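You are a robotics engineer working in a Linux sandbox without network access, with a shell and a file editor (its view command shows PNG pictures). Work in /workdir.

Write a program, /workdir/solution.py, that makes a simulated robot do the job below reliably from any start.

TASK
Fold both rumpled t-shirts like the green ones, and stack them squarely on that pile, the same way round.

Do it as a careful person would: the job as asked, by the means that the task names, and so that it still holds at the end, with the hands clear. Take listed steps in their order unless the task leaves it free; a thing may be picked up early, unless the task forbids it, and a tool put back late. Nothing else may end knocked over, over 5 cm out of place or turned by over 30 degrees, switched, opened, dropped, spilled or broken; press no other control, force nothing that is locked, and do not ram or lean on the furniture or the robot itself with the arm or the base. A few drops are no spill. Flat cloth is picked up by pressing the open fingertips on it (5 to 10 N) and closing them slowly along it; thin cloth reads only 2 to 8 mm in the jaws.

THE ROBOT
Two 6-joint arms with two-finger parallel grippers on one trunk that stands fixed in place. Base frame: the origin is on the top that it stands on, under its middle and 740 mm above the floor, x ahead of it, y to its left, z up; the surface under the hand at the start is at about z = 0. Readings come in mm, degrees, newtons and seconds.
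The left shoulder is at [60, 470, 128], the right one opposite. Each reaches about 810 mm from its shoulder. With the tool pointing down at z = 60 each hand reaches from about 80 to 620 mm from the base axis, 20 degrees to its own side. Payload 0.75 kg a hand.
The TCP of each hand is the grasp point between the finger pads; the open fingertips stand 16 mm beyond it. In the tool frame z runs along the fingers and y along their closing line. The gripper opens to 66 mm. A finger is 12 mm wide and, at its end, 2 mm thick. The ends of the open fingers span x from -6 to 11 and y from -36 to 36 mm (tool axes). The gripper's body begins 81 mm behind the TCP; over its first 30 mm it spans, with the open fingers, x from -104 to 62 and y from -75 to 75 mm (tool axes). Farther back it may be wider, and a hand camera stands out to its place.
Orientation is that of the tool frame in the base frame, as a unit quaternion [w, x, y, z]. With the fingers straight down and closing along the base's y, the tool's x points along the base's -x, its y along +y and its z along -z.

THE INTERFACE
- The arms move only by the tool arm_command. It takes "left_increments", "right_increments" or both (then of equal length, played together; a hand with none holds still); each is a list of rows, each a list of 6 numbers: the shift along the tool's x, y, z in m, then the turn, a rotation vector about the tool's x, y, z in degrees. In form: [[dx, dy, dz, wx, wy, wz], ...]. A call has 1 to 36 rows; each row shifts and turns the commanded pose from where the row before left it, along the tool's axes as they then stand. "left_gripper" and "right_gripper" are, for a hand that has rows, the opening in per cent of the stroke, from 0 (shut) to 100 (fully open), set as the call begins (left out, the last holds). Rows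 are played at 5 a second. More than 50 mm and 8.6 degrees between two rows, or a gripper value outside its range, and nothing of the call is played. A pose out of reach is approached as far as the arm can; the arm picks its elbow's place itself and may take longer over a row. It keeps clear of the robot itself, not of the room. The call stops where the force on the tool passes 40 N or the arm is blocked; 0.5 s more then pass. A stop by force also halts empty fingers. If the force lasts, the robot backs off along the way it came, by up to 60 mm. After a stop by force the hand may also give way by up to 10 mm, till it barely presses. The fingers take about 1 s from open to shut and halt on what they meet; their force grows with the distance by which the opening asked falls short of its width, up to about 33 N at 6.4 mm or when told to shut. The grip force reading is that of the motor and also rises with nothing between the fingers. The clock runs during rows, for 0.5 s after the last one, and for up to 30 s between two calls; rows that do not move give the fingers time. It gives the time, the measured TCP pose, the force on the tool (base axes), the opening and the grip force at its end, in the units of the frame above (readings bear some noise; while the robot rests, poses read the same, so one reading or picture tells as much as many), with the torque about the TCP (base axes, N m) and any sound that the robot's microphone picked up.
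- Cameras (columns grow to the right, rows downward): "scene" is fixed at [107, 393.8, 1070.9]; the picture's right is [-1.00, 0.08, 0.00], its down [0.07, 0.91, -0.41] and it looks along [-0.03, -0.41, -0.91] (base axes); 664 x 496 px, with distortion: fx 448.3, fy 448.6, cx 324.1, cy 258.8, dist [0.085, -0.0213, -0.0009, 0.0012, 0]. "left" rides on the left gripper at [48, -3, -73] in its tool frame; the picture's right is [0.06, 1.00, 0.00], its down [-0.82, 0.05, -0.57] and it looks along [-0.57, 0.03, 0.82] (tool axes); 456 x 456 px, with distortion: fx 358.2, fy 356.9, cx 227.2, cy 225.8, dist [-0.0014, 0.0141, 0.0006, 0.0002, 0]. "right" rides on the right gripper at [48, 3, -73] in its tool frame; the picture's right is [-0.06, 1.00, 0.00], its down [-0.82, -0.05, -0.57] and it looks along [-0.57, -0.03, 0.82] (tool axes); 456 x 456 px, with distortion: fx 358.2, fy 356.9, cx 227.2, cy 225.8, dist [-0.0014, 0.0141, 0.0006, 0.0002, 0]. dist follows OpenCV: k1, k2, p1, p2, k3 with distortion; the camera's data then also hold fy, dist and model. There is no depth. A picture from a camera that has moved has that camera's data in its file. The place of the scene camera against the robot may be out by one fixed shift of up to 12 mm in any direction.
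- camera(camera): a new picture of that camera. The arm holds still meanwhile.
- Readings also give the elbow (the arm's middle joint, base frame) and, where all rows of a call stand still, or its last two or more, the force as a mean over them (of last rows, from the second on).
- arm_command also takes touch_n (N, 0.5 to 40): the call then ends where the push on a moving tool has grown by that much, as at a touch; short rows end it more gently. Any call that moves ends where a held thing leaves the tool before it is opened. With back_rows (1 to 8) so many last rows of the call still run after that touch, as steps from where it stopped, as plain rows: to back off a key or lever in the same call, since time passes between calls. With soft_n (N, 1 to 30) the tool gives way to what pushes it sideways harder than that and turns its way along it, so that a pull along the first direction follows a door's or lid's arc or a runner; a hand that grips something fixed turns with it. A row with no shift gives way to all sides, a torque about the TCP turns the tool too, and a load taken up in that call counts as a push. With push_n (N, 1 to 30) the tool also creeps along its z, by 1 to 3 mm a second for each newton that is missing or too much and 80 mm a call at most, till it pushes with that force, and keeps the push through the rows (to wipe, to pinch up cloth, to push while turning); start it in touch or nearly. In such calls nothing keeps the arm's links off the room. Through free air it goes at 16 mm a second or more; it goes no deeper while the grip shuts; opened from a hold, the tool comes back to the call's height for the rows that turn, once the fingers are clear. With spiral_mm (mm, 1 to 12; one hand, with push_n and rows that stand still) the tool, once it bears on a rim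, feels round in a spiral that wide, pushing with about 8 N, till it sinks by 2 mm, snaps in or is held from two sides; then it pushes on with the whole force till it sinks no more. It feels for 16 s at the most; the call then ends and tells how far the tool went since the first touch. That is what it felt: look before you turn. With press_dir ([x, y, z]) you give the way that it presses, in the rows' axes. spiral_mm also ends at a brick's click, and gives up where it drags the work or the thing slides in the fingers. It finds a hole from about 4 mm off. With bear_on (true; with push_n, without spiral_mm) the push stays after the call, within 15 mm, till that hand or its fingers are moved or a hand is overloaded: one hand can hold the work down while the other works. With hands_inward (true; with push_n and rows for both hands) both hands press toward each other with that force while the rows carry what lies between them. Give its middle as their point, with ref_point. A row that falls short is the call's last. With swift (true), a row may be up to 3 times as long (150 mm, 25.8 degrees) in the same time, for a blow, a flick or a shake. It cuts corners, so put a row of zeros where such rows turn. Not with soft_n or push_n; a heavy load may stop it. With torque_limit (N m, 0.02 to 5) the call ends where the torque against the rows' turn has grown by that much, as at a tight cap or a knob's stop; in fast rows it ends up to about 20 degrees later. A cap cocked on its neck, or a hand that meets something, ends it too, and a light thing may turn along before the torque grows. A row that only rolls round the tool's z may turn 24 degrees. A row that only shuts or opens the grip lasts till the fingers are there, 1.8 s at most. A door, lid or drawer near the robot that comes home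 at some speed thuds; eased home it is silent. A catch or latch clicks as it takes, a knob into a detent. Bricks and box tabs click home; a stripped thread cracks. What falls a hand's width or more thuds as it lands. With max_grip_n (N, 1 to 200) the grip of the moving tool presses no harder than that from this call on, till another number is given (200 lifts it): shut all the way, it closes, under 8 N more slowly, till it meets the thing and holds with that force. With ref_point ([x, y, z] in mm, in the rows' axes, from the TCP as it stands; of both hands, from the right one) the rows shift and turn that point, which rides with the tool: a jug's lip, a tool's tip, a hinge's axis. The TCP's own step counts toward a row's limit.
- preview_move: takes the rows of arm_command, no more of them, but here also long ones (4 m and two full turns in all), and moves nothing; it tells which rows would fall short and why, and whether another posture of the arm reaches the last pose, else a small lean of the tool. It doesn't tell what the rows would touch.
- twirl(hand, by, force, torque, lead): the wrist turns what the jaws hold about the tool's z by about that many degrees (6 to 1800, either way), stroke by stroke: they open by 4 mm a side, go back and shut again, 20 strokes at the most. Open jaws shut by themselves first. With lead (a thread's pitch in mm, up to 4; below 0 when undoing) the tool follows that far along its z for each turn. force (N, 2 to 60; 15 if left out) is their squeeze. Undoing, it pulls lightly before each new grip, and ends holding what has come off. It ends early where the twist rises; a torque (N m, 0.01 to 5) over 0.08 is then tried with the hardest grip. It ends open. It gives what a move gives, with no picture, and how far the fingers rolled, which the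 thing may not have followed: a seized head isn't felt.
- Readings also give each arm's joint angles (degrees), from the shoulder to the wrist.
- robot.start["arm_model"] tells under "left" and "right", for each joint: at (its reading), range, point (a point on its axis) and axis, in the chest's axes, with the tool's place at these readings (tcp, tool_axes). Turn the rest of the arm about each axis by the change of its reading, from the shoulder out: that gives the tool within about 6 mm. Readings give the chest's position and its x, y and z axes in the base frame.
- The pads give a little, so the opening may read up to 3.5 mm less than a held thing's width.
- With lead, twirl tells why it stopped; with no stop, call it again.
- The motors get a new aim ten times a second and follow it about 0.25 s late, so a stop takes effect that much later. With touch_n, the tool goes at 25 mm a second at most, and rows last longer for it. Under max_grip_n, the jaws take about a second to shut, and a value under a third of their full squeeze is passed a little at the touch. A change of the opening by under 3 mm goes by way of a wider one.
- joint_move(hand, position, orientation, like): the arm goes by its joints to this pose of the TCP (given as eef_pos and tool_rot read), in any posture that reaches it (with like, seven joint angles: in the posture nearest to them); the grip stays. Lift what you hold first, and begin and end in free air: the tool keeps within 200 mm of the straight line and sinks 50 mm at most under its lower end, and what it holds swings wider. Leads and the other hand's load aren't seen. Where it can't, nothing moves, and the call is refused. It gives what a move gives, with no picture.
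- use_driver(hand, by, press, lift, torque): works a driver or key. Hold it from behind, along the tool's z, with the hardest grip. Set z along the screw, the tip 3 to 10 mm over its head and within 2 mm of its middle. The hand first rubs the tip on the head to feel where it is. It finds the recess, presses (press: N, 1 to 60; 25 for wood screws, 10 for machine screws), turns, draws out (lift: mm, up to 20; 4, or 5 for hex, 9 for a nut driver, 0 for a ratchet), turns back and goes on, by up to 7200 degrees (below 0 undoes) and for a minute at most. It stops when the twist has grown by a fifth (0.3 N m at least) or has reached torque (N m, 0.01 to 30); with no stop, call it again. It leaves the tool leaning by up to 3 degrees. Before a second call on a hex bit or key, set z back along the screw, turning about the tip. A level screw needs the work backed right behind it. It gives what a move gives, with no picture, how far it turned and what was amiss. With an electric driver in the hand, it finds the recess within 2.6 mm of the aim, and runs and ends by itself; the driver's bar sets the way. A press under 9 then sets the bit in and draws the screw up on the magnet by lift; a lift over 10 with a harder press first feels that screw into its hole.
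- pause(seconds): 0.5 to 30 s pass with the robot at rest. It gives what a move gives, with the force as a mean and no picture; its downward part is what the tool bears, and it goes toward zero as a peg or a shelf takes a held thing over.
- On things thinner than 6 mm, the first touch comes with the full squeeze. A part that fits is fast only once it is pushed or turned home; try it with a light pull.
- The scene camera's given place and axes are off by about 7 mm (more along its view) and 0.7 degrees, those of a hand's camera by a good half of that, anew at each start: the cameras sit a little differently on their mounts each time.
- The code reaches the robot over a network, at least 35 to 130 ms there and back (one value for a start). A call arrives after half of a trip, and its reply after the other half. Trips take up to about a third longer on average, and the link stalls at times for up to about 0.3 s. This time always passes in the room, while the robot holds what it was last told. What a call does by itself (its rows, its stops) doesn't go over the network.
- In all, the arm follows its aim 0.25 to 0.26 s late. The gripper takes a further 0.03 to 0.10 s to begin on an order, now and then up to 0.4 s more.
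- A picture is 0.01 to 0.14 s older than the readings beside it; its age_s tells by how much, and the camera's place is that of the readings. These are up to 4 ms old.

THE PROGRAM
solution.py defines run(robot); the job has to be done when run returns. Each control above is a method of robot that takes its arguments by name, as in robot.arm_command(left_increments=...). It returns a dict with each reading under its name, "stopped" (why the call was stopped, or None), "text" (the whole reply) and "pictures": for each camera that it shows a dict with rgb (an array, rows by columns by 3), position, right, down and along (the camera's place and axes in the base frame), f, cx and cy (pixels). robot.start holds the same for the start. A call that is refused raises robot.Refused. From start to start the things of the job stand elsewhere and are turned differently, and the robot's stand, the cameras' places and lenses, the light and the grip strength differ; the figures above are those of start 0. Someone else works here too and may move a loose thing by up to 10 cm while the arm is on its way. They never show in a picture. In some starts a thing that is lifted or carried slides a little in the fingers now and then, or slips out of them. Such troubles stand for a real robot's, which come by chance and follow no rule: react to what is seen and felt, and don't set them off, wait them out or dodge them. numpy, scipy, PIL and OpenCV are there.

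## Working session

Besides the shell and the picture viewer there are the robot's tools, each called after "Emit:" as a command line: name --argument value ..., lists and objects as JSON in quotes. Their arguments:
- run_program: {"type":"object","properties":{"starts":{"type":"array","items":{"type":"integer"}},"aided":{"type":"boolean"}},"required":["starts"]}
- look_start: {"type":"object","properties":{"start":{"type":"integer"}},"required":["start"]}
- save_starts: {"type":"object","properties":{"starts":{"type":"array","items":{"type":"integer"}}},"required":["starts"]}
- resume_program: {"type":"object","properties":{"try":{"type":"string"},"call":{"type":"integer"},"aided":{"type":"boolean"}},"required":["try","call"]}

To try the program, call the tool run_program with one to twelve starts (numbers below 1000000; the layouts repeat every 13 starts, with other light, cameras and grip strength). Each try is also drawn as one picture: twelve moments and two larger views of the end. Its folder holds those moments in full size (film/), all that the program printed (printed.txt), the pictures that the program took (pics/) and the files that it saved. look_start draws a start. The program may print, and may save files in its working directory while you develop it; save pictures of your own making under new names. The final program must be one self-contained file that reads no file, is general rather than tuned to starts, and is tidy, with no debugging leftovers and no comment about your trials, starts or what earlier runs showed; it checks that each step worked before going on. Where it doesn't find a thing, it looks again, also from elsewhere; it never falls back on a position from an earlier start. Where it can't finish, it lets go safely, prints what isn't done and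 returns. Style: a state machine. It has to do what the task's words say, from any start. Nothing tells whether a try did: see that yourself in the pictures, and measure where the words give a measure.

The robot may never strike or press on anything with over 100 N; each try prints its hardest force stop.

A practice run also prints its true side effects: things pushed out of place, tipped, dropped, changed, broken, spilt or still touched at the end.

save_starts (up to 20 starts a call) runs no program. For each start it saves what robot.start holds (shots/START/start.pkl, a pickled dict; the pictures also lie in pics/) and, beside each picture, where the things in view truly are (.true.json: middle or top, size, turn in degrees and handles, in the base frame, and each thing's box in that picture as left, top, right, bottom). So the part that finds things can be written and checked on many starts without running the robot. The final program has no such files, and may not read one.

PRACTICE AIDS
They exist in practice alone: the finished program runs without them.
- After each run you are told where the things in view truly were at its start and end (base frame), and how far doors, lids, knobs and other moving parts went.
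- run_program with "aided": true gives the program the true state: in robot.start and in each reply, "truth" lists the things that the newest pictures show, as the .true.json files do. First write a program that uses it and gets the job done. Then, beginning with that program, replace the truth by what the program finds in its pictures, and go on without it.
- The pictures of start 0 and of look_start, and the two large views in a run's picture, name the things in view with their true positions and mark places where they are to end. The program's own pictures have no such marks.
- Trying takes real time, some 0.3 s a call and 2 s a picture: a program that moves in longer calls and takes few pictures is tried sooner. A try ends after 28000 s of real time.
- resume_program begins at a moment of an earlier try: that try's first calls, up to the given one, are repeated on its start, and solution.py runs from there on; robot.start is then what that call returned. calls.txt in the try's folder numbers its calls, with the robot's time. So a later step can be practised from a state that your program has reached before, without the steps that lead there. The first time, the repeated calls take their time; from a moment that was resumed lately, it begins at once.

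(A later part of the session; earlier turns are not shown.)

```bash
cd /workdir; cat src/f_job.py | head -330
```

```text
# ---------------------------------------------------------------- the job

MIDDLE = -58.0
NEAR_LIMIT, BEYOND_EDGE = 92.0, 545.0
WORK_AREA = np.array([[60, 190], [500, 190], [500, -330], [60, -330]], float)
FOLD_LOSS = 3.0
COLLAR_LINE = 80.0


class Shirt:
    def __init__(self, colour, cloth):
        self.colour = colour
        self.last_seen = MAP_XY[cloth][::97]
        self.stage = "loose"
        self.frame = None
        self.sides_folded = 0


class Job:
    """The state machine: each state does one step and returns the next state."""

    def __init__(self, robot):
        self.robot = robot
        self.hands = Hands(robot)
        self.arms, self.eyes = self.hands.arms, self.hands.eyes
        self.waiting, self.stacked = [], []
        self.shirt = self.sight = self.pile = self.carrier = None
        self.setbacks = self.lays = 0

    # -------- looking

    def look(self, shirt, z=4.0):
        """The shirt as the scene camera sees it, with the arms moved about till they hide none of it."""
        best = None
        for choice in range(4):
            self.hands.park(shirt.last_seen, choice=choice)
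            sight = self.eyes.view("scene").sight(shirt.colour, z).main_part()
            log('look', area(sight.cloth), sight.hidden_share())
            if best is None or sight.hidden_share() < best.hidden_share():
                best = sight
            if best.hidden_share() < 0.12 + 0.06 * choice:
                break
        if best.hidden_share() > 0.9:
            raise Setback("a shirt is not to be seen")
        shirt.last_seen = MAP_XY[best.cloth][::97]
        return best

    def view_pile(self, centre):
        hand = self.carrier
        bearing = self.arms.bearing(hand, centre)
        above = pose(centre + [-15.0, 0.0], 305.0, 0.0, *(-15.0 * towards(-bearing)))
        self.arms.move({hand: [self.arms.at_height(hand, max(150.0, self.arms.aim[hand][2])), above]}, jaws={hand: STROKE})
        return self.eyes.view(hand)

    def survey(self):
        for choice in range(4):
            self.hands.park(evenly(WORK_AREA, 60.0), choice=choice)
            view = self.eyes.view("scene")
            for colour in find_colours(view):
                if all(abs(wrap(heading(colour) - heading(s.colour))) > 25 for s in self.waiting):
                    self.waiting.append(Shirt(colour, view.sight(colour, 20.0).main_part().cloth))
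            green = view.sight(0.3 * towards(PILE_HUE), 30.0).main_part().cloth
            if len(self.waiting) >= 2 and area(green) > 2000:
                self.pile_seen = MAP_XY[green].mean(axis=0)
                self.carrier = min(HANDS, key=lambda h: self.arms.radius(h, self.pile_seen))
                self.waiting = sorted(self.waiting[:2], key=lambda s: s.last_seen[:, 0].mean())
                return self.measure_pile
        raise Setback("the two shirts and the pile are not all to be seen")

    def measure_pile(self):
        """Sees the pile from above, feels its height, and places it exactly by a close look at its print."""
        arms, hand = self.arms, self.carrier
        green = 0.3 * towards(PILE_HUE)
        for _ in range(3):
            view = self.view_pile(self.pile_seen)
            sight = view.sight(green, 35.0).main_part()
            centre = MAP_XY[sight.cloth].mean(axis=0)
            if norm(centre - self.pile_seen) < 20:
                break
            self.pile_seen = centre
        spot = MAP_XY[sight.printed].mean(axis=0) - [20.0, 0.0]
        arms.move({hand: pose(spot, 85.0, 0.0)})
        for _ in range(8):
            self.top = arms.tips(hand)[2]
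            self.hands.press({hand: arms.aim[hand]}, PINCH_PUSH, wait=5)
            if self.top - arms.tips(hand)[2] < 4:
                break
        self.top = arms.tips(hand)[2]
        arms.move({hand: arms.shifted(hand, z=28.0)})
        near = self.eyes.view(hand).sight(green, self.top).printed
        sight = view.sight(green, self.top).main_part()
        self.pile_offset = MAP_XY[ndimage.binary_fill_holes(near)].mean(axis=0) - MAP_XY[ndimage.binary_fill_holes(sight.printed)].mean(axis=0)
        cloth = view.sight(green, self.top - 12).main_part().cloth
        blocks = [Block(cloth, angle) for angle in (0, 90, 180, 270)]
        chest = MAP_XY[sight.printed].mean(axis=0)
        self.pile = max(blocks, key=lambda b: b.size[0] / 2 - b.frame.local(chest)[0])
        self.crease = self.pile.size[1] / 2 - 3 + FOLD_LOSS
        log('pile', self.pile.frame.origin, self.pile.frame.angle, self.pile.size, 'top', self.top, 'off', self.pile_offset, 'chest', self.pile.frame.local(chest))
        return self.next_shirt

    def next_shirt(self):
        if not self.waiting or len(self.stacked) >= LIMIT:
            return self.finish
        self.shirt = self.waiting.pop(0)
        return self.make_room

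    def make_room(self):
        """Draws a shirt that waits its turn out of the work area."""
        for shirt in self.waiting:
            sight = self.look(shirt, 15.0)
            intruding = MAP_XY[sight.cloth & filled([WORK_AREA])]
            if len(intruding) * CELL ** 2 > 600:
                centre = MAP_XY[sight.cloth].mean(axis=0)
                hand = "left" if centre[1] > MIDDLE else "right"
                self.hands.pinch({hand: (centre, 0.0)}, sight, shirt.colour, care=0.0, thickness=25.0, hover=80.0, gap=55.0)
                goal = np.array([360.0, centre[1] + SIDE[hand] * (np.ptp(intruding[:, 1]) + 30)]) + self.hands.offset[hand]
                yaw = self.arms.aim[hand][3]
                self.hands.carry({hand: [self.arms.at_height(hand, 55.0), pose(goal, 55.0, yaw), pose(goal, 35.0, yaw)]})
                self.hands.let_go({hand: np.zeros(2)}, gap=55.0)
                shirt.last_seen = shirt.last_seen + goal - centre
                return self.make_room
        return self.assess

    # -------- spreading a shirt out

    def assess(self):
        self.sight = sight = self.look(self.shirt)
        self.shirt.stage = "loose"
        if area(sight.cloth) < 0.42 * area(filled([PATTERN])):
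            return self.unfurl
        frame, overlap = fit_open(sight)
        local = frame.local(MAP_XY[sight.cloth])
        widths = [np.ptp(local[np.abs(local[:, 0] - x) < 10, 1]) for x in (40, 120, 200)] if overlap > 0.7 else None
        log('open?', overlap, frame.origin, frame.angle, 'print', area(sight.printed), 'widths', np.array(widths or [0]), 'extent', local.min(0), local.max(0))
        if self.lays >= 5:
            return self.finish
        self.shirt.frame = frame
        if overlap < 0.82 or np.ptp(local[:, 0]) < NECK[0] - 30:
            return self.open_out
        if area(sight.printed) > 500 or abs(wrap(frame.angle, 180.0)) > 20:
            return self.turn_over
        return self.fold_side

    def unfurl(self):
        """Hangs the shirt from a tip, takes what hung lowest with the other hand, and lays it out between both."""
        arms, hands, colour = self.arms, self.hands, self.shirt.colour
        options = []
        for tip, inward, share in corners_of(self.sight):
            hand = min(HANDS, key=lambda h: arms.radius(h, tip))
            grip = {hand: (tip + 12 * inward, heading(inward) + 90)}
            cramped = max(0, 240 - arms.radius(hand, tip)) + max(0, abs(tip[1]) - 530) + max(0, 170 - norm(tip))
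            options.append((share + hands.postures(grip, 0.2)[1] / 10000 + cramped / 200, hand, grip))
        _, hand, grip = min(options, key=lambda o: o[0])
        hands.pinch(grip, self.sight, colour, care=0.2, thickness=6.0, hover=55.0, gap=44.0)
        for turn in range(3):
            other = OTHER[hand]
            self.trail(hand)
            sight = self.eyes.view("scene").sight(colour, 4.0).main_part()
            holder = self.eyes.for_map(hand, arms.tips(hand))
            tips = [c for c in corners_of(sight) if SIDE[hand] * (holder[1] - c[0][1]) > 100]
            if not tips:
                raise Setback("the shirt's far tip is not to be seen")
            tip, inward, _ = max(tips, key=lambda c: norm(c[0] - holder))
            hands.pinch({other: (tip + 14 * inward, heading(inward) + 90)}, sight, colour, care=0.2, gap=44.0)
            span = norm(arms.tips("left") - arms.tips("right"))
            log('span', span)
            if span > 385 - 60 * turn:
                break
            if turn < 2:
                hands.let_go({hand: np.zeros(2)}, gap=55.0)
            hand = other
        turn = 90 - heading(arms.tips("left") - arms.tips("right"))
        self.lay({h: arms.aim[h][3] + turn for h in HANDS}, span - 10, 300.0, 175.0, MIDDLE + 25, {h: np.zeros(2) for h in HANDS})
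        return self.assess

    def trail(self, hand):
        """Lifts the shirt clear of the table and draws it out along it, so that its lowest tip lies farthest off."""
        arms, other = self.arms, OTHER[hand]
        high, low = {"left": ((300, -160), (145, 220)), "right": ((200, 100), (335, -285))}[hand]
        twist = arms.aim[hand][3] - arms.bearing(hand, arms.aim[hand])
        away = self.hands.rest(other, evenly(WORK_AREA, 60.0))
        way = [arms.at_height(hand, 260.0), pose(high, 500.0, arms.bearing(hand, high) + twist, 70.0)]
        self.hands.carry({hand: way, other: [away, away]}, [hand], swing=True, speed=330, swift=True, wait=1)
        self.hands.carry({hand: pose(low, 120.0, arms.bearing(hand, low) + twist)})

    def lay(self, yaws, span, height, end, middle, retreats):
        """Stretches the shirt between the hands and draws it back over the table's edge, till they are at x = end."""
        arms, hands = self.arms, self.hands

        def abreast(x, y, z, width, lean=20.0):
            places = {h: self.eyes.for_arm(h, (x, y + SIDE[h] * width / 2)) for h in HANDS}
            return {h: pose(places[h], z, yaws[h], lean) for h in HANDS}

        def through(*stations):
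            return {h: [station[h] for station in stations] for h in HANDS}

        centre = (arms.aim["left"][:2] + arms.aim["right"][:2]) / 2
        hands.carry(through({h: arms.at_height(h, max(110.0, arms.aim[h][2])) for h in HANDS},
                            abreast(max(centre[0], 300.0), MIDDLE - 20, height, span - 25)))
        hands.carry({h: arms.shifted(h, (0, SIDE[h] * 35)) for h in HANDS}, touch_n=7, speed=25)
        width = norm(self.eyes.for_map("left", arms.tips("left")) - self.eyes.for_map("right", arms.tips("right")))
        log('stretched', span, width)
        self.eyes.view('scene')
        width -= 4
        hands.carry(through(abreast(BEYOND_EDGE, MIDDLE, height - 50, width), abreast(BEYOND_EDGE - 10, MIDDLE, 110.0, width),
                            abreast(end + 60, middle, 35.0, width, 12.0), abreast(end, middle, 12.0, width, 12.0)))
        hands.let_go(retreats)
        self.shirt.last_seen = evenly(WORK_AREA, 60.0)
        self.lays += 1

    def hold_and_lay(self, points, inward_heading, span, height, end):
        """Takes the shirt by two points of its edge, each with the direction into the cloth, and lays it out."""
        across_it = 90 * (START % 2) if inward_heading > 30 else 0
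        choices = []
        for pair in (points, points[::-1]):
            grips = {h: (xy + (14 if across_it else 18) * inward, heading(inward) + across_it) for h, (xy, inward) in zip(HANDS, pair)}
            turn = wrap(heading(pair[0][0] - pair[1][0]) - 90)
            choices.append((self.hands.postures(grips, 0.7)[1] + 0.5 * turn ** 2, grips, pair))
        _, grips, pair = min(choices, key=lambda c: c[0])
        self.hands.pinch(grips, self.sight, self.shirt.colour, care=0.7)
        line = self.arms.tips("left")[:2] - self.arms.tips("right")[:2]
        yaws = {}
        for h, (_, inward) in zip(HANDS, pair):
            relative = wrap(heading(inward) - heading(-SIDE[h] * line))
            wanted = -SIDE[h] * 90 + np.sign(relative) * (90 - inward_heading)
            yaws[h] = self.arms.aim[h][3] + wrap(wanted - heading(inward))
        log('yaws', yaws)
        self.lay(yaws, span, height, end, MIDDLE, {h: -22 * towards(-SIDE[h] * inward_heading) for h in HANDS})

    def open_out(self):
        """Lays a doubled shirt out again, by its hem if both corners show, or else by what brings them to light."""
        lie = find_lies(self.sight)[0]
        corners = corners_of(self.sight)

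        def showing(point):
            near = [c for c in corners if norm(c[0] - lie.place(point)) < 50]
            return min(near, key=lambda c: norm(c[0] - lie.place(point)) + 150 * c[2])[:2] if near else None

        hems, cuffs = [showing(p) for p in both_sides(HEM)], [showing(p) for p in both_sides(CUFF_TOP)]
        log('lie', lie.score, lie.values, 'hems', lie.place(both_sides(HEM)), [h and h[0].tolist() for h in hems], [h and h[0].tolist() for h in cuffs])
        holds = [(hems, 45, 2 * HEM[1] - 45, 410.0, NEAR_LIMIT + 20), (cuffs, 70, 2 * CUFF_TOP[1] - 70, 340.0, 150.0),
                 ([hems[0], cuffs[0]], 45, 270.0, 400.0, 130.0), ([hems[1], cuffs[1]], 45, 270.0, 400.0, 130.0)]
        for points, *how in holds:
            if lie.score > 0.65 and all(points) and norm(points[0][0] - points[1][0]) > 110:
                self.hold_and_lay(points, *how)
                return self.assess
        return self.unfurl

    def turn_over(self):
        """Takes the open shirt by its far end and lays it out with its other face up."""
        frame = self.shirt.frame
        if frame.ahead[0] > 0:
            points = [edge_near(self.sight, xy) for xy in frame.place(both_sides(SHOULDER))]
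            self.hold_and_lay(points, 25, 2 * SHOULDER[1] - 35, 390.0, NEAR_LIMIT + 50)
        else:
            points = [edge_near(self.sight, xy) for xy in frame.place(both_sides(np.add(HEM, (-30, 30))))]
            self.hold_and_lay(points, 45, 2 * HEM[1] - 45, 410.0, NEAR_LIMIT + 20)
        return self.assess

    # -------- folding

    def sides(self, frame):
        """For each hand, the sign of its side in this frame."""
        return {h: SIDE[h] * np.sign(frame.aside[1]) for h in HANDS}

    def fold_side(self):
        """Takes a cuff and the corner of the hem below it, and turns that side over onto the back."""
        arms, hands, shirt = self.arms, self.hands, self.shirt
        near = HANDS[shirt.sides_folded]
        far, frame = OTHER[near], shirt.frame
        side = self.sides(frame)[near]
        if shirt.sides_folded:
            self.sight = self.look(shirt)
        shirt.frame = frame = side_frame(self.sight, frame, side)
        log('frame', frame.origin, frame.angle)
        local = frame.local(MAP_XY[self.sight.cloth])
        inward = -side * frame.aside
        cuff = frame.place((284, side * (side * local[np.abs(local[:, 0] - 284) < 3, 1]).max()))
        diagonal = unit(inward + frame.ahead)
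        grips = {near: edge_grip(cuff, inward, 35.0, gap=38.0, slant=2.0),
                 far: Grip(frame.place((0, side * HEM[1])) + 21 * diagonal, heading(diagonal) + 90)}
        hands.pinch(grips, self.sight, shirt.colour, care=2.0)
        held = {h: frame.local(hands.held_at(h)) for h in HANDS}
        lengths = {h: side * held[h][1] - self.crease for h in HANDS}
        log('held', held)
        ways = {}
        for h in HANDS:
            ways[h] = []
            for stage in (lengths[far] + 10, 0, -lengths[far] - 10, -lengths[near]):
                out = np.clip(stage, -lengths[h], lengths[h])
                height = lengths[h] - abs(out) + (14 if stage >= 0 else 26)
                xy = frame.place((held[h][0], side * (self.crease + out))) + hands.offset[h]
                ways[h].append(pose(xy, hands.floor[h] + height, *arms.aim[h][3:]))
        hands.carry({h: w[:2] for h, w in ways.items()}, speed=130)
        peek(self)
        hands.carry({h: w[2:] for h, w in ways.items()}, speed=130)
        hands.settle(HANDS)
        hands.carry({h: arms.shifted(h, z=hands.floor[h] + 10 + 5 * shirt.sides_folded * (h == near) - arms.tips(h)[2]) for h in HANDS})
        log('folded', {h: frame.local(hands.held_at(h)).round() for h in HANDS})
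        peek(self)
        hands.let_go({near: 25 * inward, far: 5 * inward}, gap=24.0)
        shirt.sides_folded += 1
        return self.fold_side if shirt.sides_folded < 2 else self.fold_in_half

    def fold_in_half(self):
        arms, hands = self.arms, self.hands
        self.sight = self.look(self.shirt, 8.0)
        strip = Block(self.sight.cloth, self.shirt.frame.angle)
        log('strip', strip.frame.origin, strip.frame.angle, strip.size, strip.sticks_out, strip.full)
        frame = strip.frame
        if strip.full < 0.93: return self.finish
        local = frame.local(MAP_XY[self.sight.cloth])
        hem, neck = np.percentile(local[:, 0], [0.3, 99.9])
        lacking = COLLAR_LINE - self.eyes.for_arm("left", frame.place((neck, 0)))[0]
        if lacking > 8:
            hands.touch_down({"right": Grip(frame.place((hem + 60, 0)), frame.angle + 90, gap=50.0)}, self.sight, self.shirt.colour, push=4.0)
            hands.press({"right": arms.shifted("right", -(lacking + 10) * frame.ahead)}, 4.0, speed=50)
            arms.move({"right": arms.shifted("right", z=50)})
            return self.fold_in_half
        crease = neck - max((neck - hem) / 2, self.pile.size[0] - 4) - FOLD_LOSS
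        grips = {}
        for hand, side in self.sides(frame).items():
            aside = side * (strip.size[1] / 2 - 20)
            end = local[np.abs(local[:, 1] - aside) < 3, 0].max()
            grips[hand] = edge_grip(frame.place((end, aside)), -frame.ahead, 32.0, gap=42.0, slant=9.0, follow=True)
        hands.pinch(grips, self.sight, self.shirt.colour, care=1.5, thickness=8.0, push=4.0)
        ways = {}
        for hand in HANDS:
```

```bash
cd /workdir; cat src/f_job.py | tail -n +331; cat src/dbg.py src/r13.py
```

```text
            along, aside = frame.local(hands.held_at(hand))
            end = frame.place((2 * crease - along, aside)) + hands.offset[hand]
            tilt = arms.tilt(hand) - 8 * frame.aside * self.sides(frame)[hand] + 22 * frame.ahead
            ways[hand] = hands.arc(arms.aim[hand], arms.tipped(hand, end, hands.floor[hand] + 12, arms.aim[hand][3], tilt), P.get('rise', 0.45))
        log('half', [round(arms.clearance({h: arms.within_reach(h, ways[h][k]) for h in HANDS})) for k in range(6)], [arms.forearm_roll(h, ways[h][-1]) for h in HANDS])
        hands.carry({h: w[:4] for h, w in ways.items()}, speed=170)
        peek(self)
        hands.carry({h: w[4:] for h, w in ways.items()}, speed=170)
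        hands.settle(HANDS)
        peek(self)
        hands.let_go({h: -38 * frame.ahead for h in HANDS}, gap=20.0)
        self.shirt.frame = Frame(frame.origin, frame.angle + 180)
        return self.turn_packet

    # -------- stacking

    def look_at_packet(self):
        self.sight = self.look(self.shirt, 12.0)
        packet = Block(self.sight.cloth, self.shirt.frame.angle)
        log('packet', packet.frame.origin, packet.frame.angle, packet.size, packet.sticks_out, packet.full)
        return packet

    def turn_packet(self):
        """Slides the folded shirt round on the table under the open fingertips."""
        arms, hands = self.arms, self.hands
        packet = self.look_at_packet()
        turn = wrap(self.pile.frame.angle - packet.frame.angle)
        hand = min(HANDS, key=lambda h: arms.radius(h, packet.frame.origin))
        grip = Grip(packet.frame.origin, packet.frame.angle, gap=STROKE)
        hands.touch_down({hand: grip}, self.sight, self.shirt.colour, care=0.0, thickness=20.0, hover=60.0, push=P.get('spin_n', 4),
                         twists=(-turn / 2 - 10, -turn / 2 + 10))
        for _ in range(3):
            hands.press({hand: arms.aim[hand] + [0, 0, 0, turn / 3, 0, 0]}, P.get('spin_n', 4))
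            peek(self, 'scene', hand)
        arms.move({hand: arms.shifted(hand, z=60)})
        self.shirt.frame = Frame(packet.frame.origin, packet.frame.angle + turn)
        return self.stack

    def stack(self):
        """Takes the folded shirt by both sides near its open end, and drapes it onto the pile from the far edge."""
        arms, hands = self.arms, self.hands
        packet = self.look_at_packet()
        frame = packet.frame
        if packet.full < 0.9 or abs(wrap(frame.angle - 180)) > 30:
            return self.finish
        local = frame.local(MAP_XY[self.sight.cloth])
        sides, grips = self.sides(frame), {}
        along = packet.size[0] / 2 - P.get('back', 42)
        for hand, side in sides.items():
            edge = frame.place((along, side * (side * local[np.abs(local[:, 0] - along) < 5, 1]).max()))
            grips[hand] = edge_grip(edge, -side * frame.aside, P.get('bite', 33.0), gap=44.0, slant=P.get('slant', 13.0), follow=True)
        hands.pinch(grips, self.sight, self.shirt.colour, rock=12.0, care=10.0, thickness=12.0, hover=40.0, push=P.get('push', 4.0))
        held = {h: frame.local(hands.held_at(h)) for h in HANDS}
        start, tilts = dict(arms.aim), {h: arms.tilt(h) for h in HANDS}
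        goal = Frame(self.pile.frame.origin + self.pile_offset, self.pile.frame.angle)
        turn = wrap(goal.angle - frame.angle)
        drop = along + packet.size[0] / 2
        top = self.top + 18 * len(self.stacked)

        def over_pile(hand, back, up):
            p = arms.tipped(hand, goal.place(held[hand] - [back, 0]), hands.floor[hand] + top + up, start[hand][3] + turn,
                            turned(tilts[hand], turn))
            p[5] *= hand == self.carrier
            return p

        hands.carry({h: [arms.shifted(h, -0.2 * drop * frame.ahead, 0.5 * drop), arms.shifted(h, -0.65 * drop * frame.ahead, top + drop + 15)]
                     for h in HANDS}, speed=150)
        peek(self)
        hands.carry({h: over_pile(h, 0.75 * drop, drop + 15) for h in HANDS}, speed=170, wait=2)
        peek(self)
        hands.carry({h: [over_pile(h, 0.7 * drop, 0.75 * drop), over_pile(h, 0.35 * drop, 0.5 * drop)] for h in HANDS}, speed=100)
        peek(self)
        hands.carry({h: [over_pile(h, 0.1 * drop, 0.22 * drop), over_pile(h, 0, 6)] for h in HANDS}, speed=100)
        hands.settle(HANDS)
        peek(self)
        hands.let_go({h: 35 * side * goal.aside for h, side in sides.items()}, gap=30.0)
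        hands.park(evenly(self.pile.corners(), 30.0), ["right"])
        return self.check_stack

    def check_stack(self):
        view = self.view_pile(self.pile_seen)
        block = Block(view.sight(self.shirt.colour, self.top + 18 * len(self.stacked) + 8).main_part().cloth, self.pile.frame.angle)
        log('stacked', self.pile.frame.local(block.frame.origin), wrap(block.frame.angle - self.pile.frame.angle), block.size, block.sticks_out, block.full)
        self.stacked.append(self.shirt)
        return self.next_shirt

    # -------- ending

    def recover(self, why):
        log('SETBACK', repr(why))
        self.eyes.view('scene')
        self.setbacks += 1
        self.arms.stay(HANDS, jaws={h: STROKE for h in HANDS})
        return self.finish if self.setbacks > 2 or self.shirt is None else self.assess

    def finish(self):
        self.hands.park(np.vstack([evenly(WORK_AREA, 100.0), evenly(self.pile.corners(), 30.0)]))
        self.eyes.view('scene')
        return None


def run(robot):
    robot = Spy(robot)
    if RESUME:
        job, state = RESUME(robot) if callable(RESUME) else restore(robot, RESUME)
    else:
        job = Job(robot)
        state = job.survey
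    while state:
        log('STATE', state.__name__)
        dump(job, state)
        try:
            state = state()
        except (Blocked, Setback, robot.Refused) as why:
            state = job.recover(why)
        if (robot.last['clock'] > MAXCLOCK or state and state.__name__ in P.get('stop', ())) and state and state != job.finish:
            state = job.finish

import os, time, pickle, json
START = int(os.getcwd().split('start')[-1].split('_')[0]) if 'start' in os.getcwd() else -1
_T0 = time.time()
def log(*a):
    with open('log.txt', 'a') as f:
        print(f'[{time.time()-_T0:5.0f}]', *[np.round(x, 1).tolist() if isinstance(x, np.ndarray) else (round(float(x), 2) if isinstance(x, (float, np.floating)) else x) for x in a], file=f)
class Spy:
    def __init__(s, r):
        s._r = r; s.start = r.start; s.Refused = r.Refused; s.n = 0; s.truth = r.start.get('truth'); s.last = r.start
        os.makedirs('rec', exist_ok=True)
        pickle.dump(r.start, open('rec/000_start.pkl', 'wb'))
    def th(s, name):
        for t in s.truth or []:
            if t['name'].startswith(name): return t
    def __getattr__(s, name):
        def f(**kw):
            r = getattr(s._r, name)(**kw); s.n += 1; s.last = {**s.last, **r}
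            if r.get('truth'): s.truth = r['truth']
            if name == 'camera':
                pickle.dump(s.last, open(f"rec/{s.n:03d}_{kw['camera']}.pkl", 'wb'))
                log(f"   #{s.n} pic {kw['camera']}")
            else:
                o = {k: v for k, v in kw.items() if 'incr' not in k}
                for h in HANDS:
                    if h + '_increments' in kw:
                        log(f"   #{s.n} t={r['clock']:.1f} {h[0]} n={len(kw[h+'_increments'])} p={r[h+'_eef_pos']} F={r[h+'_contact_force']} o={r[h+'_opening']} ff={r[h+'_finger_force']}", ' '.join(f'{k}={v if not isinstance(v,float) else round(v)}' for k, v in o.items()), ('STOP ' + r['stopped'][:110]) if r['stopped'] else '')
                ex = [l for l in r['text'].split('\n') if not l.startswith(('left_', 'right_', 'chest', 'clock', 'left joints', 'right joints', 'stopped'))]
                if ex: log('      text:', ' | '.join(ex)[:300])
            return r
        return f
def guard(f):
    def g(robot):
        import traceback
        try: f(robot)
        except Exception: log('CRASH', traceback.format_exc()); print('CRASH', traceback.format_exc()[-200:])
    return g

P = {}
RESUME = None
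class _Pk(pickle.Pickler):
    def persistent_id(s, o):
        if isinstance(o, Spy): return 'robot'
        if isinstance(o, type) and globals().get(o.__name__) is o and o.__name__ != 'Rotation': return o.__name__
def dump(job, state):
    import gzip
    with gzip.open(f'rec/state_{job.robot.n:03d}.gz', 'wb', 1) as f: _Pk(f, 4).dump((job, state.__name__, job.robot.n))
def restore(robot, path):
    import gzip
    class U(pickle.Unpickler):
        def persistent_load(s, k): return robot if k == 'robot' else globals()[k]
    job, name, robot.n = U(gzip.open(path, 'rb')).load()
    robot.last = {**job.arms.reading, **robot.last}
    return job, getattr(job, P.get('state', name))
def peek(job, *cams):
    for c in cams or ('scene', 'left', 'right'): job.eyes.robot.camera(camera=c)
def RESUME(robot):
    now = robot.start
    d='/workdir/runs/008_start13/rec/'
    robot.start = pickle.load(open(d+'000_start.pkl','rb'))
    job = Job(robot); A = job.arms
    A.reading = robot.last = pickle.load(open(d+'091_scene.pkl','rb')); robot.n = 91
    for h in HANDS: A.aim[h] = A.sent[h] = pose(A.shoulder[h][:2] + [320, 0], 200, 0)
    for h,xy,o in (('left',(147,214),(-20,-21)),('right',(287,-104),(-12.5,-18)),('left',(259,40),(-16.5,-17)),('left',(408,58),(-15,-20)),('right',(364,-209),(-12,-18)),('right',(407,-184),(-10.6,-17))): job.eyes.learn(h,xy,o,5.0)
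    view = View(robot.start['pictures']['scene'])
    colour = [c for c in find_colours(view) if c[1] > 0][0]
    job.sight = View(A.reading['pictures']['scene']).sight(colour, 4.0).main_part()
    job.shirt = Shirt(colour, job.sight.cloth); job.shirt.frame = fit_open(job.sight)[0]
    job.pile = Block(filled([np.array([[250,204],[449,204],[449,384],[250,384]])]), 180); job.pile_offset = np.array([-8., -6.]); job.top = 41.0
    job.pile_seen = np.array([350., 294.]); job.carrier = 'left'; job.crease = 90.0
    return job, job.fold_side
```

View /workdir/start0/pics/000_scene.png

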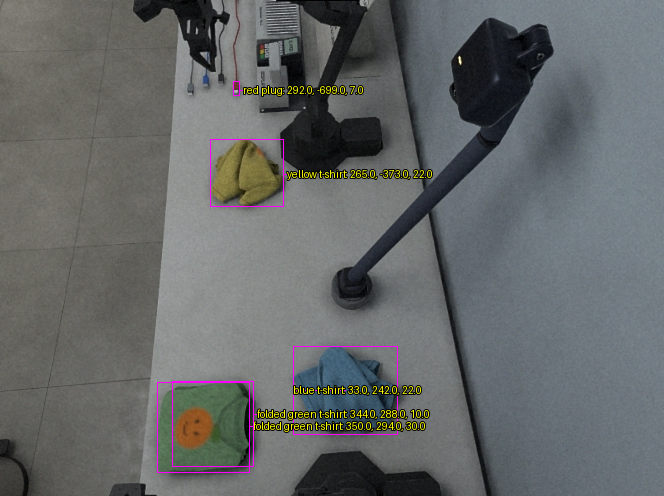

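```bash
cd /workdir; cat tools/seq.py tools/raw.py tools/lg.sh tools/states.py tools/mock.py tools/lib.py; cat /tmp/m2.py; sh tools/lg.sh runs/012_start13 | cut -c1-220
```

```text
# scene pictures that precede log lines matching a pattern; one row per start
exec(open('/workdir/tools/lib.py').read())
import re
run,pat=sys.argv[1],sys.argv[2];kw=eval('dict('+(sys.argv[3] if len(sys.argv)>3 else '')+')')
only=kw.pop('only',None);cols=kw.pop('cols',6);rows=kw.pop('rows',True);sl=kw.pop('sl',slice(None));ims=[];lab=[]
kw={**dict(res=2.0,x0=30,x1=530,y0=-360,y1=230),**kw}
for d in rundirs(run):
    st=int(d.split('start')[-1].split('_')[0])
    if only and st not in only: continue
    last=None;got=[]
    for l in open(d+'/log.txt'):
        m=re.search(r'#(\d+) pic scene',l)
        if m: last=int(m.group(1))
        if re.search(pat,l) and last and last not in got: got.append(last)
    got=got[sl]
    if rows: got=got[:cols]
    for n in got:
        r=pickle.load(open(f'{d}/rec/{n:03d}_scene.pkl','rb'));c=Canvas(r['pictures']['scene'],**kw);ims.append(c.im);lab.append(f'    s{st} #{n}')
    while rows and got and len(ims)%cols: ims.append(ims[-1]*0);lab.append('')
mont(ims,'/workdir/pics/m1.png',cols,1,lab)
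# raw.py out cols size run_start:n,n,... ; scene pictures are cropped round the given 3-D point (env C) with half size R
exec(open('/workdir/tools/lib.py').read())
cols,size=int(sys.argv[1]),int(sys.argv[2]);C=np.array(eval(os.environ.get('C','300,120,80')),float);R=float(os.environ.get('R',330));ims=[];lab=[]
for a in sys.argv[3:]:
    d,ns=a.split(':');run,st=d.split('_')
    for n in ns.split(','):
        f=glob.glob(f'/workdir/runs/{run}_start{st}*/rec/{int(n):03d}_*.pkl');f=[x for x in f if x.split('start')[1].split('/')[0].split('_')[0]==st][0];cam=f.split('_')[-1][:-4];p=pickle.load(open(f,'rb'))['pictures'][cam];im=p['rgb'][:,:,::-1].copy()
        if cam=='scene':
            c=project(p,C);r=int(R*p['f']/((C-p['position'])@p['along']));im=cv2.getRectSubPix(im,(2*r,2*r),(float(c[0]),float(c[1])))
        ims.append(cv2.resize(im,(size,size),interpolation=cv2.INTER_CUBIC));lab.append(f's{st} #{n}')
mont(ims,'/workdir/pics/m1.png',cols,1,lab)
# compact log: lg.sh RUNDIR [from-pattern]
sed -n "/${2:-STATE}/,\$p" /workdir/runs/$1/log.txt | grep -v -e ' t=' -e '] match [lr]' -e 'stops so far' -e '] look' | cut -c9-190 | awk '/ pic /{printf "%s%s ",$1,substr($3,1,1);next}{print}'
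import sys,glob,re
for d in sorted(glob.glob(f'/workdir/runs/{sys.argv[1]}_*'),key=lambda d:int(d.split('start')[-1].split('_')[0])):
    out=[];n=0
    for l in open(d+'/log.txt'):
        m=re.search(r'#(\d+) ',l)
        if m: n=int(m.group(1))
        if 'STATE' in l:
            s=l.split()[-1]
            if s not in('survey','measure_pile','next_shirt','assess'): out.append(f'{s}@{n}')
        if 'SETBACK' in l or 'CRASH' in l: out.append('!'+l[16:110].strip())
        if 'MOVED' in l: out.append('M?')
    print(d.split('_',1)[-1],l[:7],' '.join(out))
import sys,os,pickle,runpy,json,glob,time,numpy as np,cv2
sys.path.insert(0,'/workdir/tools')
from geo import project
from scipy.spatial.transform import Rotation as R
class Robot:
    class Refused(Exception): pass
    def __init__(s,st):
        s.start=pickle.load(open(f'/workdir/shots/{st}/start.pkl','rb'))
        s.start['truth']=json.load(open(f'/workdir/shots/{st}/pics/000_scene.true.json'))['things']
        s.s=dict(s.start);s.rel={};s.scene=s.start['pictures']['scene']
        for h in('left','right'):
            p,M=s.pose(h);c=s.start['pictures'][h]
            s.rel[h]={k:M.T@(c[k]-(p if k=='position' else 0)) for k in('position','right','down','along')}
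    def load(s,f): s.scene=pickle.load(open(f,'rb'))['pictures']['scene']
    def draw(s,poly,colour=(75,120,150)):
        s.scene=dict(s.scene);im=s.scene['rgb'].copy()
        def px(q): q=np.array(q,float);return project(s.scene,np.c_[q,np.full(len(q),4)]).round().astype(np.int32)
        u,v=px([[100,-250]])[0];g=im[v,u].astype(float)
        cv2.fillPoly(im,[px([[30,190],[530,190],[530,-340],[30,-340]])],g.tolist());cv2.fillPoly(im,[px(poly)],(g*colour/160).tolist());s.scene['rgb']=im
    def ground(s,p): return 41 if 240<p[0]<460 and 195<p[1]<390 else 3
    def pose(s,h):
        q=s.s[h+'_tool_rot'];return np.array(s.s[h+'_eef_pos']),R.from_quat([*q[1:],q[0]]).as_matrix()
    def arm_command(s,**k):
        json.dumps(k);s.s=dict(s.s);m=3 if k.get('swift') else 1
        ls={len(k[a]) for a in k if 'incr' in a};assert len(ls)==1 and 1<=max(ls)<=36
        s.s['stopped']=None
        for h in('left','right'):
            if h+'_increments' not in k: continue
            p,M=s.pose(h)
            for i,r in enumerate(k[h+'_increments']):
                assert np.linalg.norm(r[:3])<=.05*m and np.linalg.norm(r[3:])<=8.6*m
                p=p+M@r[:3]*1000;M=M@R.from_rotvec(r[3:],degrees=True).as_matrix()
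                if 'touch_n' in k and i>=2: s.s['stopped']='the force on the tool changed by as much as was asked';break
            if 'push_n' in k:
                t=p+M@[2,0,16];p=p+M[:,2]*(s.ground(t)-t[2])/M[2,2]
            q=R.from_matrix(M).as_quat();s.s[h+'_eef_pos']=p.round(1).tolist();s.s[h+'_tool_rot']=[q[3],*q[:3]]
            if h+'_gripper' in k: s.s[h+'_opening']=max(3,k[h+'_gripper']*.66)
        s.s['clock']+=max(ls)*.2+.6
        return {**s.s,'pictures':{},'text':''}
    def pause(s,seconds):
        s.s['clock']+=seconds;return s.s
    def camera(s,camera):
        c=dict(s.scene)
        if camera!='scene':
            c=dict(s.start['pictures'][camera]);p,M=s.pose(camera)
            for k,v in s.rel[camera].items(): c[k]=M@v+(p if k=='position' else 0)
            v,u=np.mgrid[:c['rgb'].shape[0],:c['rgb'].shape[1]]
            d=((u-c['cx'])/c['f'])[...,None]*c['right']+((v-c['cy'])/c['f'])[...,None]*c['down']+c['along']
            P=c['position']+d*((s.ground(p)-c['position'][2])/np.minimum(d[...,2],-.01))[...,None]
            uv=project(s.scene,P).astype(np.float32);c['rgb']=cv2.remap(s.scene['rgb'],uv[...,0],uv[...,1],cv2.INTER_LINEAR)
        return {'pictures':{camera:c},'truth':s.start['truth'],'text':'','stopped':None}
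def setup(st,as_start=None):
    d=f'/tmp/mock_start{as_start or st}';os.system(f'rm -rf {d}');os.makedirs(d);os.chdir(d)
    G={};exec(compile(open('/workdir/solution.py').read(),'/workdir/solution.py','exec'),G);r=Robot(st);J=G['Job'](G['Spy'](r))
    A=J.arms;plan=A.plan
    def checked(ways,speed,swing):
        rows=plan(ways,speed,swing);n=len(next(iter(rows.values())))
        c=min(A.clearance({h:rows[h][i] if h in rows else A.sent[h] for h in G['HANDS']}) for i in range(n))
        st=max(A.strain(h,p,[p[4]])[0] for h in rows for p in rows[h]);tw=max(abs(p[3]-A.bearing(h,p)) for h in rows for p in rows[h])
        ro=max(A.forearm_roll(h,p)*(abs(p[5])>2) for h in rows for p in rows[h])
        if c<8 or st>0 or tw>165 or ro>65: print('   WARN clear %.0f strain %.0f twist %.0f roll %.0f'%(c,st,tw,ro),{h:np.round(rows[h][-1]).tolist() for h in rows})
        return rows
    A.plan=checked
    def go(name):
        t=time.time();c=r.s['clock']
        try: nx=getattr(J,name)();nx=nx and nx.__name__
        except G['Setback'] as e: nx='SETBACK '+str(e)
        print(name,'->',nx,'sim %.0f cpu %.1f'%(r.s['clock']-c,time.time()-t))
    return G,r,J,go
import sys,glob,pickle,time,os
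sys.path.insert(0,'/workdir/tools')
from geo import *
from mont import mont
for f in ['a_head','b_arms','c_vision','d_shape']: exec(open(f'/workdir/src/{f}.py').read())
class Canvas:
    def __init__(s,p,res=1.5,x0=0,x1=540,y0=-420,y1=250,z=4):
        s.im=topview(p,z,x0,x1,y0,y1,res);s.a=(res,x1,y1)
    def px(s,q):
        res,x1,y1=s.a;q=np.asarray(q,float);return np.round(np.stack([(y1-q[...,1])/res,(x1-q[...,0])/res],-1)).astype(np.int32)
    def poly(s,q,c,closed=True): cv2.polylines(s.im,[s.px(q)],closed,c,1,cv2.LINE_AA)
    def dot(s,q,c,r=3,t=-1): cv2.circle(s.im,tuple(int(v) for v in s.px(q[:2])),r,c,t)
def rundirs(run): return sorted(glob.glob(f'/workdir/runs/{run}_*'),key=lambda d:int(d.split('start')[-1].split('_')[0]))
import sys;sys.path.insert(0,'/workdir/tools')
from mock import *
G,r,J,go=setup(7,13)
fs=sorted(glob.glob('/workdir/runs/007_start7/rec/*scene.pkl'));r.load(fs[0])
for s in 'survey measure_pile next_shirt'.split(): go(s)
F=G['Frame']((425,-47),182)
r.draw(F.place(G['PATTERN']));go('assess');go('fold_side');F=J.shirt.frame
r.draw(F.place(G['PATTERN']));go('fold_side')
r.draw(F.place([[0,90],[365,90],[385,50],[385,-50],[365,-90],[0,-90]]));go('fold_in_half')
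r.draw(J.shirt.frame.place([[0,90],[195,90],[195,-90],[0,-90]]));go('turn_packet');go('stack')
go('finish')sed: can't read /workdir/runs/runs/012_start13/log.txt: No such file or directory
```

```bash
cd /workdir; sh tools/lg.sh 012_start13 | cut -c1-220; python3 tools/states.py 008; sed -n '/def fold_side/,/def stack/p' src_v008/f_job.py
```

```text
STATE fold_side
frame [438.9, -27.6] -178.44
pinch {'left': [131.0, 153.0, 22.0, 2.0, 2.0, -0.0], 'right': [408.0, 83.0, 22.0, 47.0, 29.0, -6.0]} 76.1
#93s MOVED?
#94l #95r #98l contact left miss [0.2, 0.7] z 5.26 slant 2.63 rematch [0.0, -2.0]
#99r contact right miss [-3.6, -4.6] z 3.88 slant -0.12 rematch [2.0, 0.0]
pinched left miss [-0.3, 2.3] 6.13 2.4
pinched right miss [-7.5, -3.1] 3.49 3.7
#101l #102r held {'left': array([ 283.73866185, -205.2090492 ]), 'right': array([   7.24451818, -132.03477205])}
#104s #105l #106r settle {'left': [10.0, -15.0, 10.0, 0.0, 5.0, 1.0], 'right': [6.0, 6.0, 10.0, -1.0, 2.0, -0.0]}
settled {'left': [2.0, -12.0, 15.0], 'right': [2.0, 4.0, 17.0]}
folded {'left': array([285.,  16.]), 'right': array([  9., -45.])}
#110s #111l #112r STATE fold_side
#115s frame [450.9, -26.1] -179.45
pinch {'right': [157.0, -252.0, 22.0, 1.0, 2.0, 1.0], 'left': [425.0, -172.0, 22.0, -59.0, 50.0, 1.0]} 99.42
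#117s #118r #119l #122r contact right miss [0.5, -0.5] z 2.54 slant 2.06 rematch [4.0, -12.0]
#123l contact left miss [-0.3, -0.0] z 17.35 slant 12.21 rematch [10.0, -32.0]
pinched right miss [0.8, -0.6] 1.41 3.0
pinched left miss [9.5, 6.5] 15.7 1.9
#125r #126l held {'left': array([ 24.41218787, 135.55582504]), 'right': array([284.7826418 , 206.51243527])}
#128s #129l #130r settle {'left': [11.0, -9.0, 10.0, 1.0, 3.0, -0.0], 'right': [2.0, 11.0, 6.0, -0.0, 2.0, 0.0]}
settled {'left': [1.0, -9.0, 25.0], 'right': [2.0, -2.0, 1.0]}
folded {'left': array([25., 37.]), 'right': array([285., -32.])}
#134s #135l #136r STATE fold_in_half
#139s strip [276.6, -33.8] -178.71 [366.3, 143.6] 20.81 0.96
pinch {'right': [388.0, -48.0, 22.0, 1.0, 0.0, 0.0]} 272.0
#141s #142r #145r contact right miss [-0.2, -1.2] z 1.8 slant -0.11 rematch [4.0, -2.0]
STATE fold_in_half
#149s strip [288.1, -33.1] -177.44 [369.7, 146.0] 27.77 0.96
pinch {'left': [99.0, -5.0, 22.0, -102.0, 31.0, -0.0], 'right': [96.0, -111.0, 22.0, 93.0, 31.0, -5.0]} 16.42
#151s #152l #153r #156l contact left miss [1.2, -1.3] z 12.56 slant 0.99 rematch [4.0, 12.0]
#157r contact right miss [0.6, -1.0] z 3.38 slant 8.23 rematch [-2.0, -6.0]
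#159l #160r #162l #163r pinched left miss [0.4, -1.5] 12.98 1.7
pinched right miss [2.5, -0.3] 4.74 1.7
#165l #166r half [4, 2, 5, 26, 52, 70] [51.09472752811025, 44.992804549645705]
#168s #169l #170r settle {'left': [12.0, -11.0, 7.0, -1.0, 2.0, -1.0], 'right': [6.0, 1.0, 8.0, 0.0, 1.0, 1.0]}
settled {'left': [0.0, -3.0, 6.0], 'right': [0.0, 1.0, 4.0]}
#173s #174l #175r STATE turn_packet
#178s packet [425.1, -31.1] -12.43 [172.2, 171.0] 21.98 0.9
pinch {'right': [415.0, -48.0, 22.0, 138.0, 0.0, 0.0]} 285.11
#180s #181r #184r contact right miss [-1.4, -0.5] z 6.8 slant 0.11 rematch [0.0, 0.0]
#186s #187r #189s #190r #192s #193r STATE stack
#196s packet [431.1, -32.1] -149.88 [200.0, 172.5] 13.18 0.93
STATE finish
#197s 
start12 [ 1620] make_room@10 unfurl@13 open_out@48 turn_over@64 turn_over@80 fold_sleeves@96 fold_sides@115 !Blocked('stopped in row 8 (right hand): the force on the tool passed its limit at 40 N (the re open_out@133 finish@149
start13 [ 2277] make_room@10 make_room@21 unfurl@24 open_out@59 turn_over@75 fold_sleeves@91 !Blocked('stopped in row 3 (right hand): the held thing left the tool; the commanded pose is no open_out@110 open_out@126 !Blocked('a pose was out of reach') unfurl@140 unfurl@175 finish@208
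start14 [ 1375] make_room@10 make_room@21 unfurl@24 open_out@59 open_out@75 open_out@91 open_out@107 finish@123
start15 [ 1437] make_room@8 make_room@19 unfurl@23 open_out@58 open_out@74 turn_over@90 open_out@106 finish@122
start16 [ 1362] make_room@10 unfurl@13 open_out@48 open_out@64 turn_over@80 open_out@96 finish@112
start17 [ 1349] make_room@10 make_room@21 unfurl@24 open_out@59 M? open_out@75 open_out@91 open_out@107 finish@123
start18 [ 1287] make_room@10 M? make_room@21 unfurl@25 open_out@60 open_out@76 open_out@92 turn_over@108 M? finish@124
start19 [ 1456] make_room@8 unfurl@12 open_out@47 fold_sleeves@63 fold_sides@82 fold_in_half@102 stack@116 check_stack@136 finish@138
start20 [ 1781] make_room@8 make_room@19 unfurl@24 open_out@59 open_out@75 turn_over@91 fold_sleeves@107 fold_sides@126 fold_in_half@146 !Setback('the right hand caught no cloth') open_out@160 unfurl@160 finish@184
start21 [ 2026] make_room@8 make_room@19 unfurl@22 unfurl@57 open_out@81 turn_over@97 fold_sleeves@113 fold_sides@132 fold_in_half@152 !Blocked('a pose was out of reach') open_out@162 unfurl@162 finish@195
start22 [ 1766] make_room@10 unfurl@13 open_out@48 open_out@64 turn_over@80 fold_sleeves@96 fold_sides@115 fold_in_half@135 stack@149 check_stack@167 finish@169
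start23 [ 2045] make_room@8 make_room@19 unfurl@22 open_out@68 M? fold_sleeves@84 fold_sides@103 fold_in_half@123 !Blocked('a pose was out of reach') open_out@129 open_out@145 M? !Blocked('a pose was out of reach') fold_sleeves@163 fold_sides@182 finish@202
    def fold_sides(self):
        self.sight = self.look(self.shirt)
        frame = self.shirt.frame
        local = frame.local(MAP_XY[self.sight.cloth])
        band = local[np.abs(local[:, 0] - 45) < 6, 1]
        log('band', band.min(), band.max(), local.min(0), local.max(0))
        self.fold_in([frame.place((45, band.max() - 15)), frame.place((45, band.min() + 15))])
        return self.fold_in_half

    def fold_in_half(self):
        arms, hands = self.arms, self.hands
        self.sight = self.look(self.shirt, 8.0)
        strip = Block(self.sight.cloth, self.shirt.frame.angle)
        log('strip', strip.frame.origin, strip.frame.angle, strip.size, strip.sticks_out, strip.full)
        self.chest_up = START // 2 % 2 == 0
        frame = Frame(strip.frame.origin, strip.frame.angle + (0 if self.chest_up else 180))
        local = frame.local(MAP_XY[self.sight.cloth])
        crease = (np.percentile(local[:, 0], 0.3) + np.percentile(local[:, 0], 99.7)) / 2
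        grips = {}
        for hand in HANDS:
            aside = SIDE[hand] * np.sign(frame.aside[1]) * (strip.size[1] / 2 - 24)
            end = local[np.abs(local[:, 1] - aside) < 5, 0].max()
            grips[hand] = (frame.place((end - 17, aside)), frame.angle)
        hands.pinch(grips, self.sight, self.shirt.colour, care=1.5, thickness=8.0, follow=-16 * frame.ahead)
        ends = {}
        for hand in HANDS:
            along, aside = frame.local(hands.held_at(hand))
            ends[hand] = frame.place((2 * (crease + FOLD_LOSS) - along, aside)) + hands.offset[hand]
        twists = {h: arms.aim[h][3] - arms.bearing(h, ends[h]) + np.array([-30, 30]) for h in HANDS}
        poses, _ = arms.best_postures({h: arms.postures(h, ends[h], frame.angle, 1.5, twists[h]) for h in HANDS})
        if not poses:
            raise Setback("the hands have no room to fold the shirt in half")
        ways = {h: hands.arc(h, poses[h]) for h in HANDS}
        log('half', [arms.clearance({h: arms.within_reach(h, ways[h][k]) for h in HANDS}) for k in range(6)], [arms.forearm_roll(h, ways[h][-1]) for h in HANDS])
        hands.carry(ways, speed=170)
        hands.settle(HANDS)
        self.eyes.view('scene')
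        hands.let_go({h: -18 * frame.ahead for h in HANDS})
        self.shirt.frame = Frame(frame.origin, frame.angle + 180)
        return self.stack

    # -------- stacking

    def stack(self):
```

```bash
cd /workdir; python3 tools/seq.py 008 'STATE (fold|stack|finish)|strip|packet' 'cols=6,res=2.2,only=(12,13,15,18,19,20,21,22,23)'; python3 -c "
from PIL import Image; print(Image.open('/workdir/pics/m1.png').size)"
```

```text
(1614, 2052)
```

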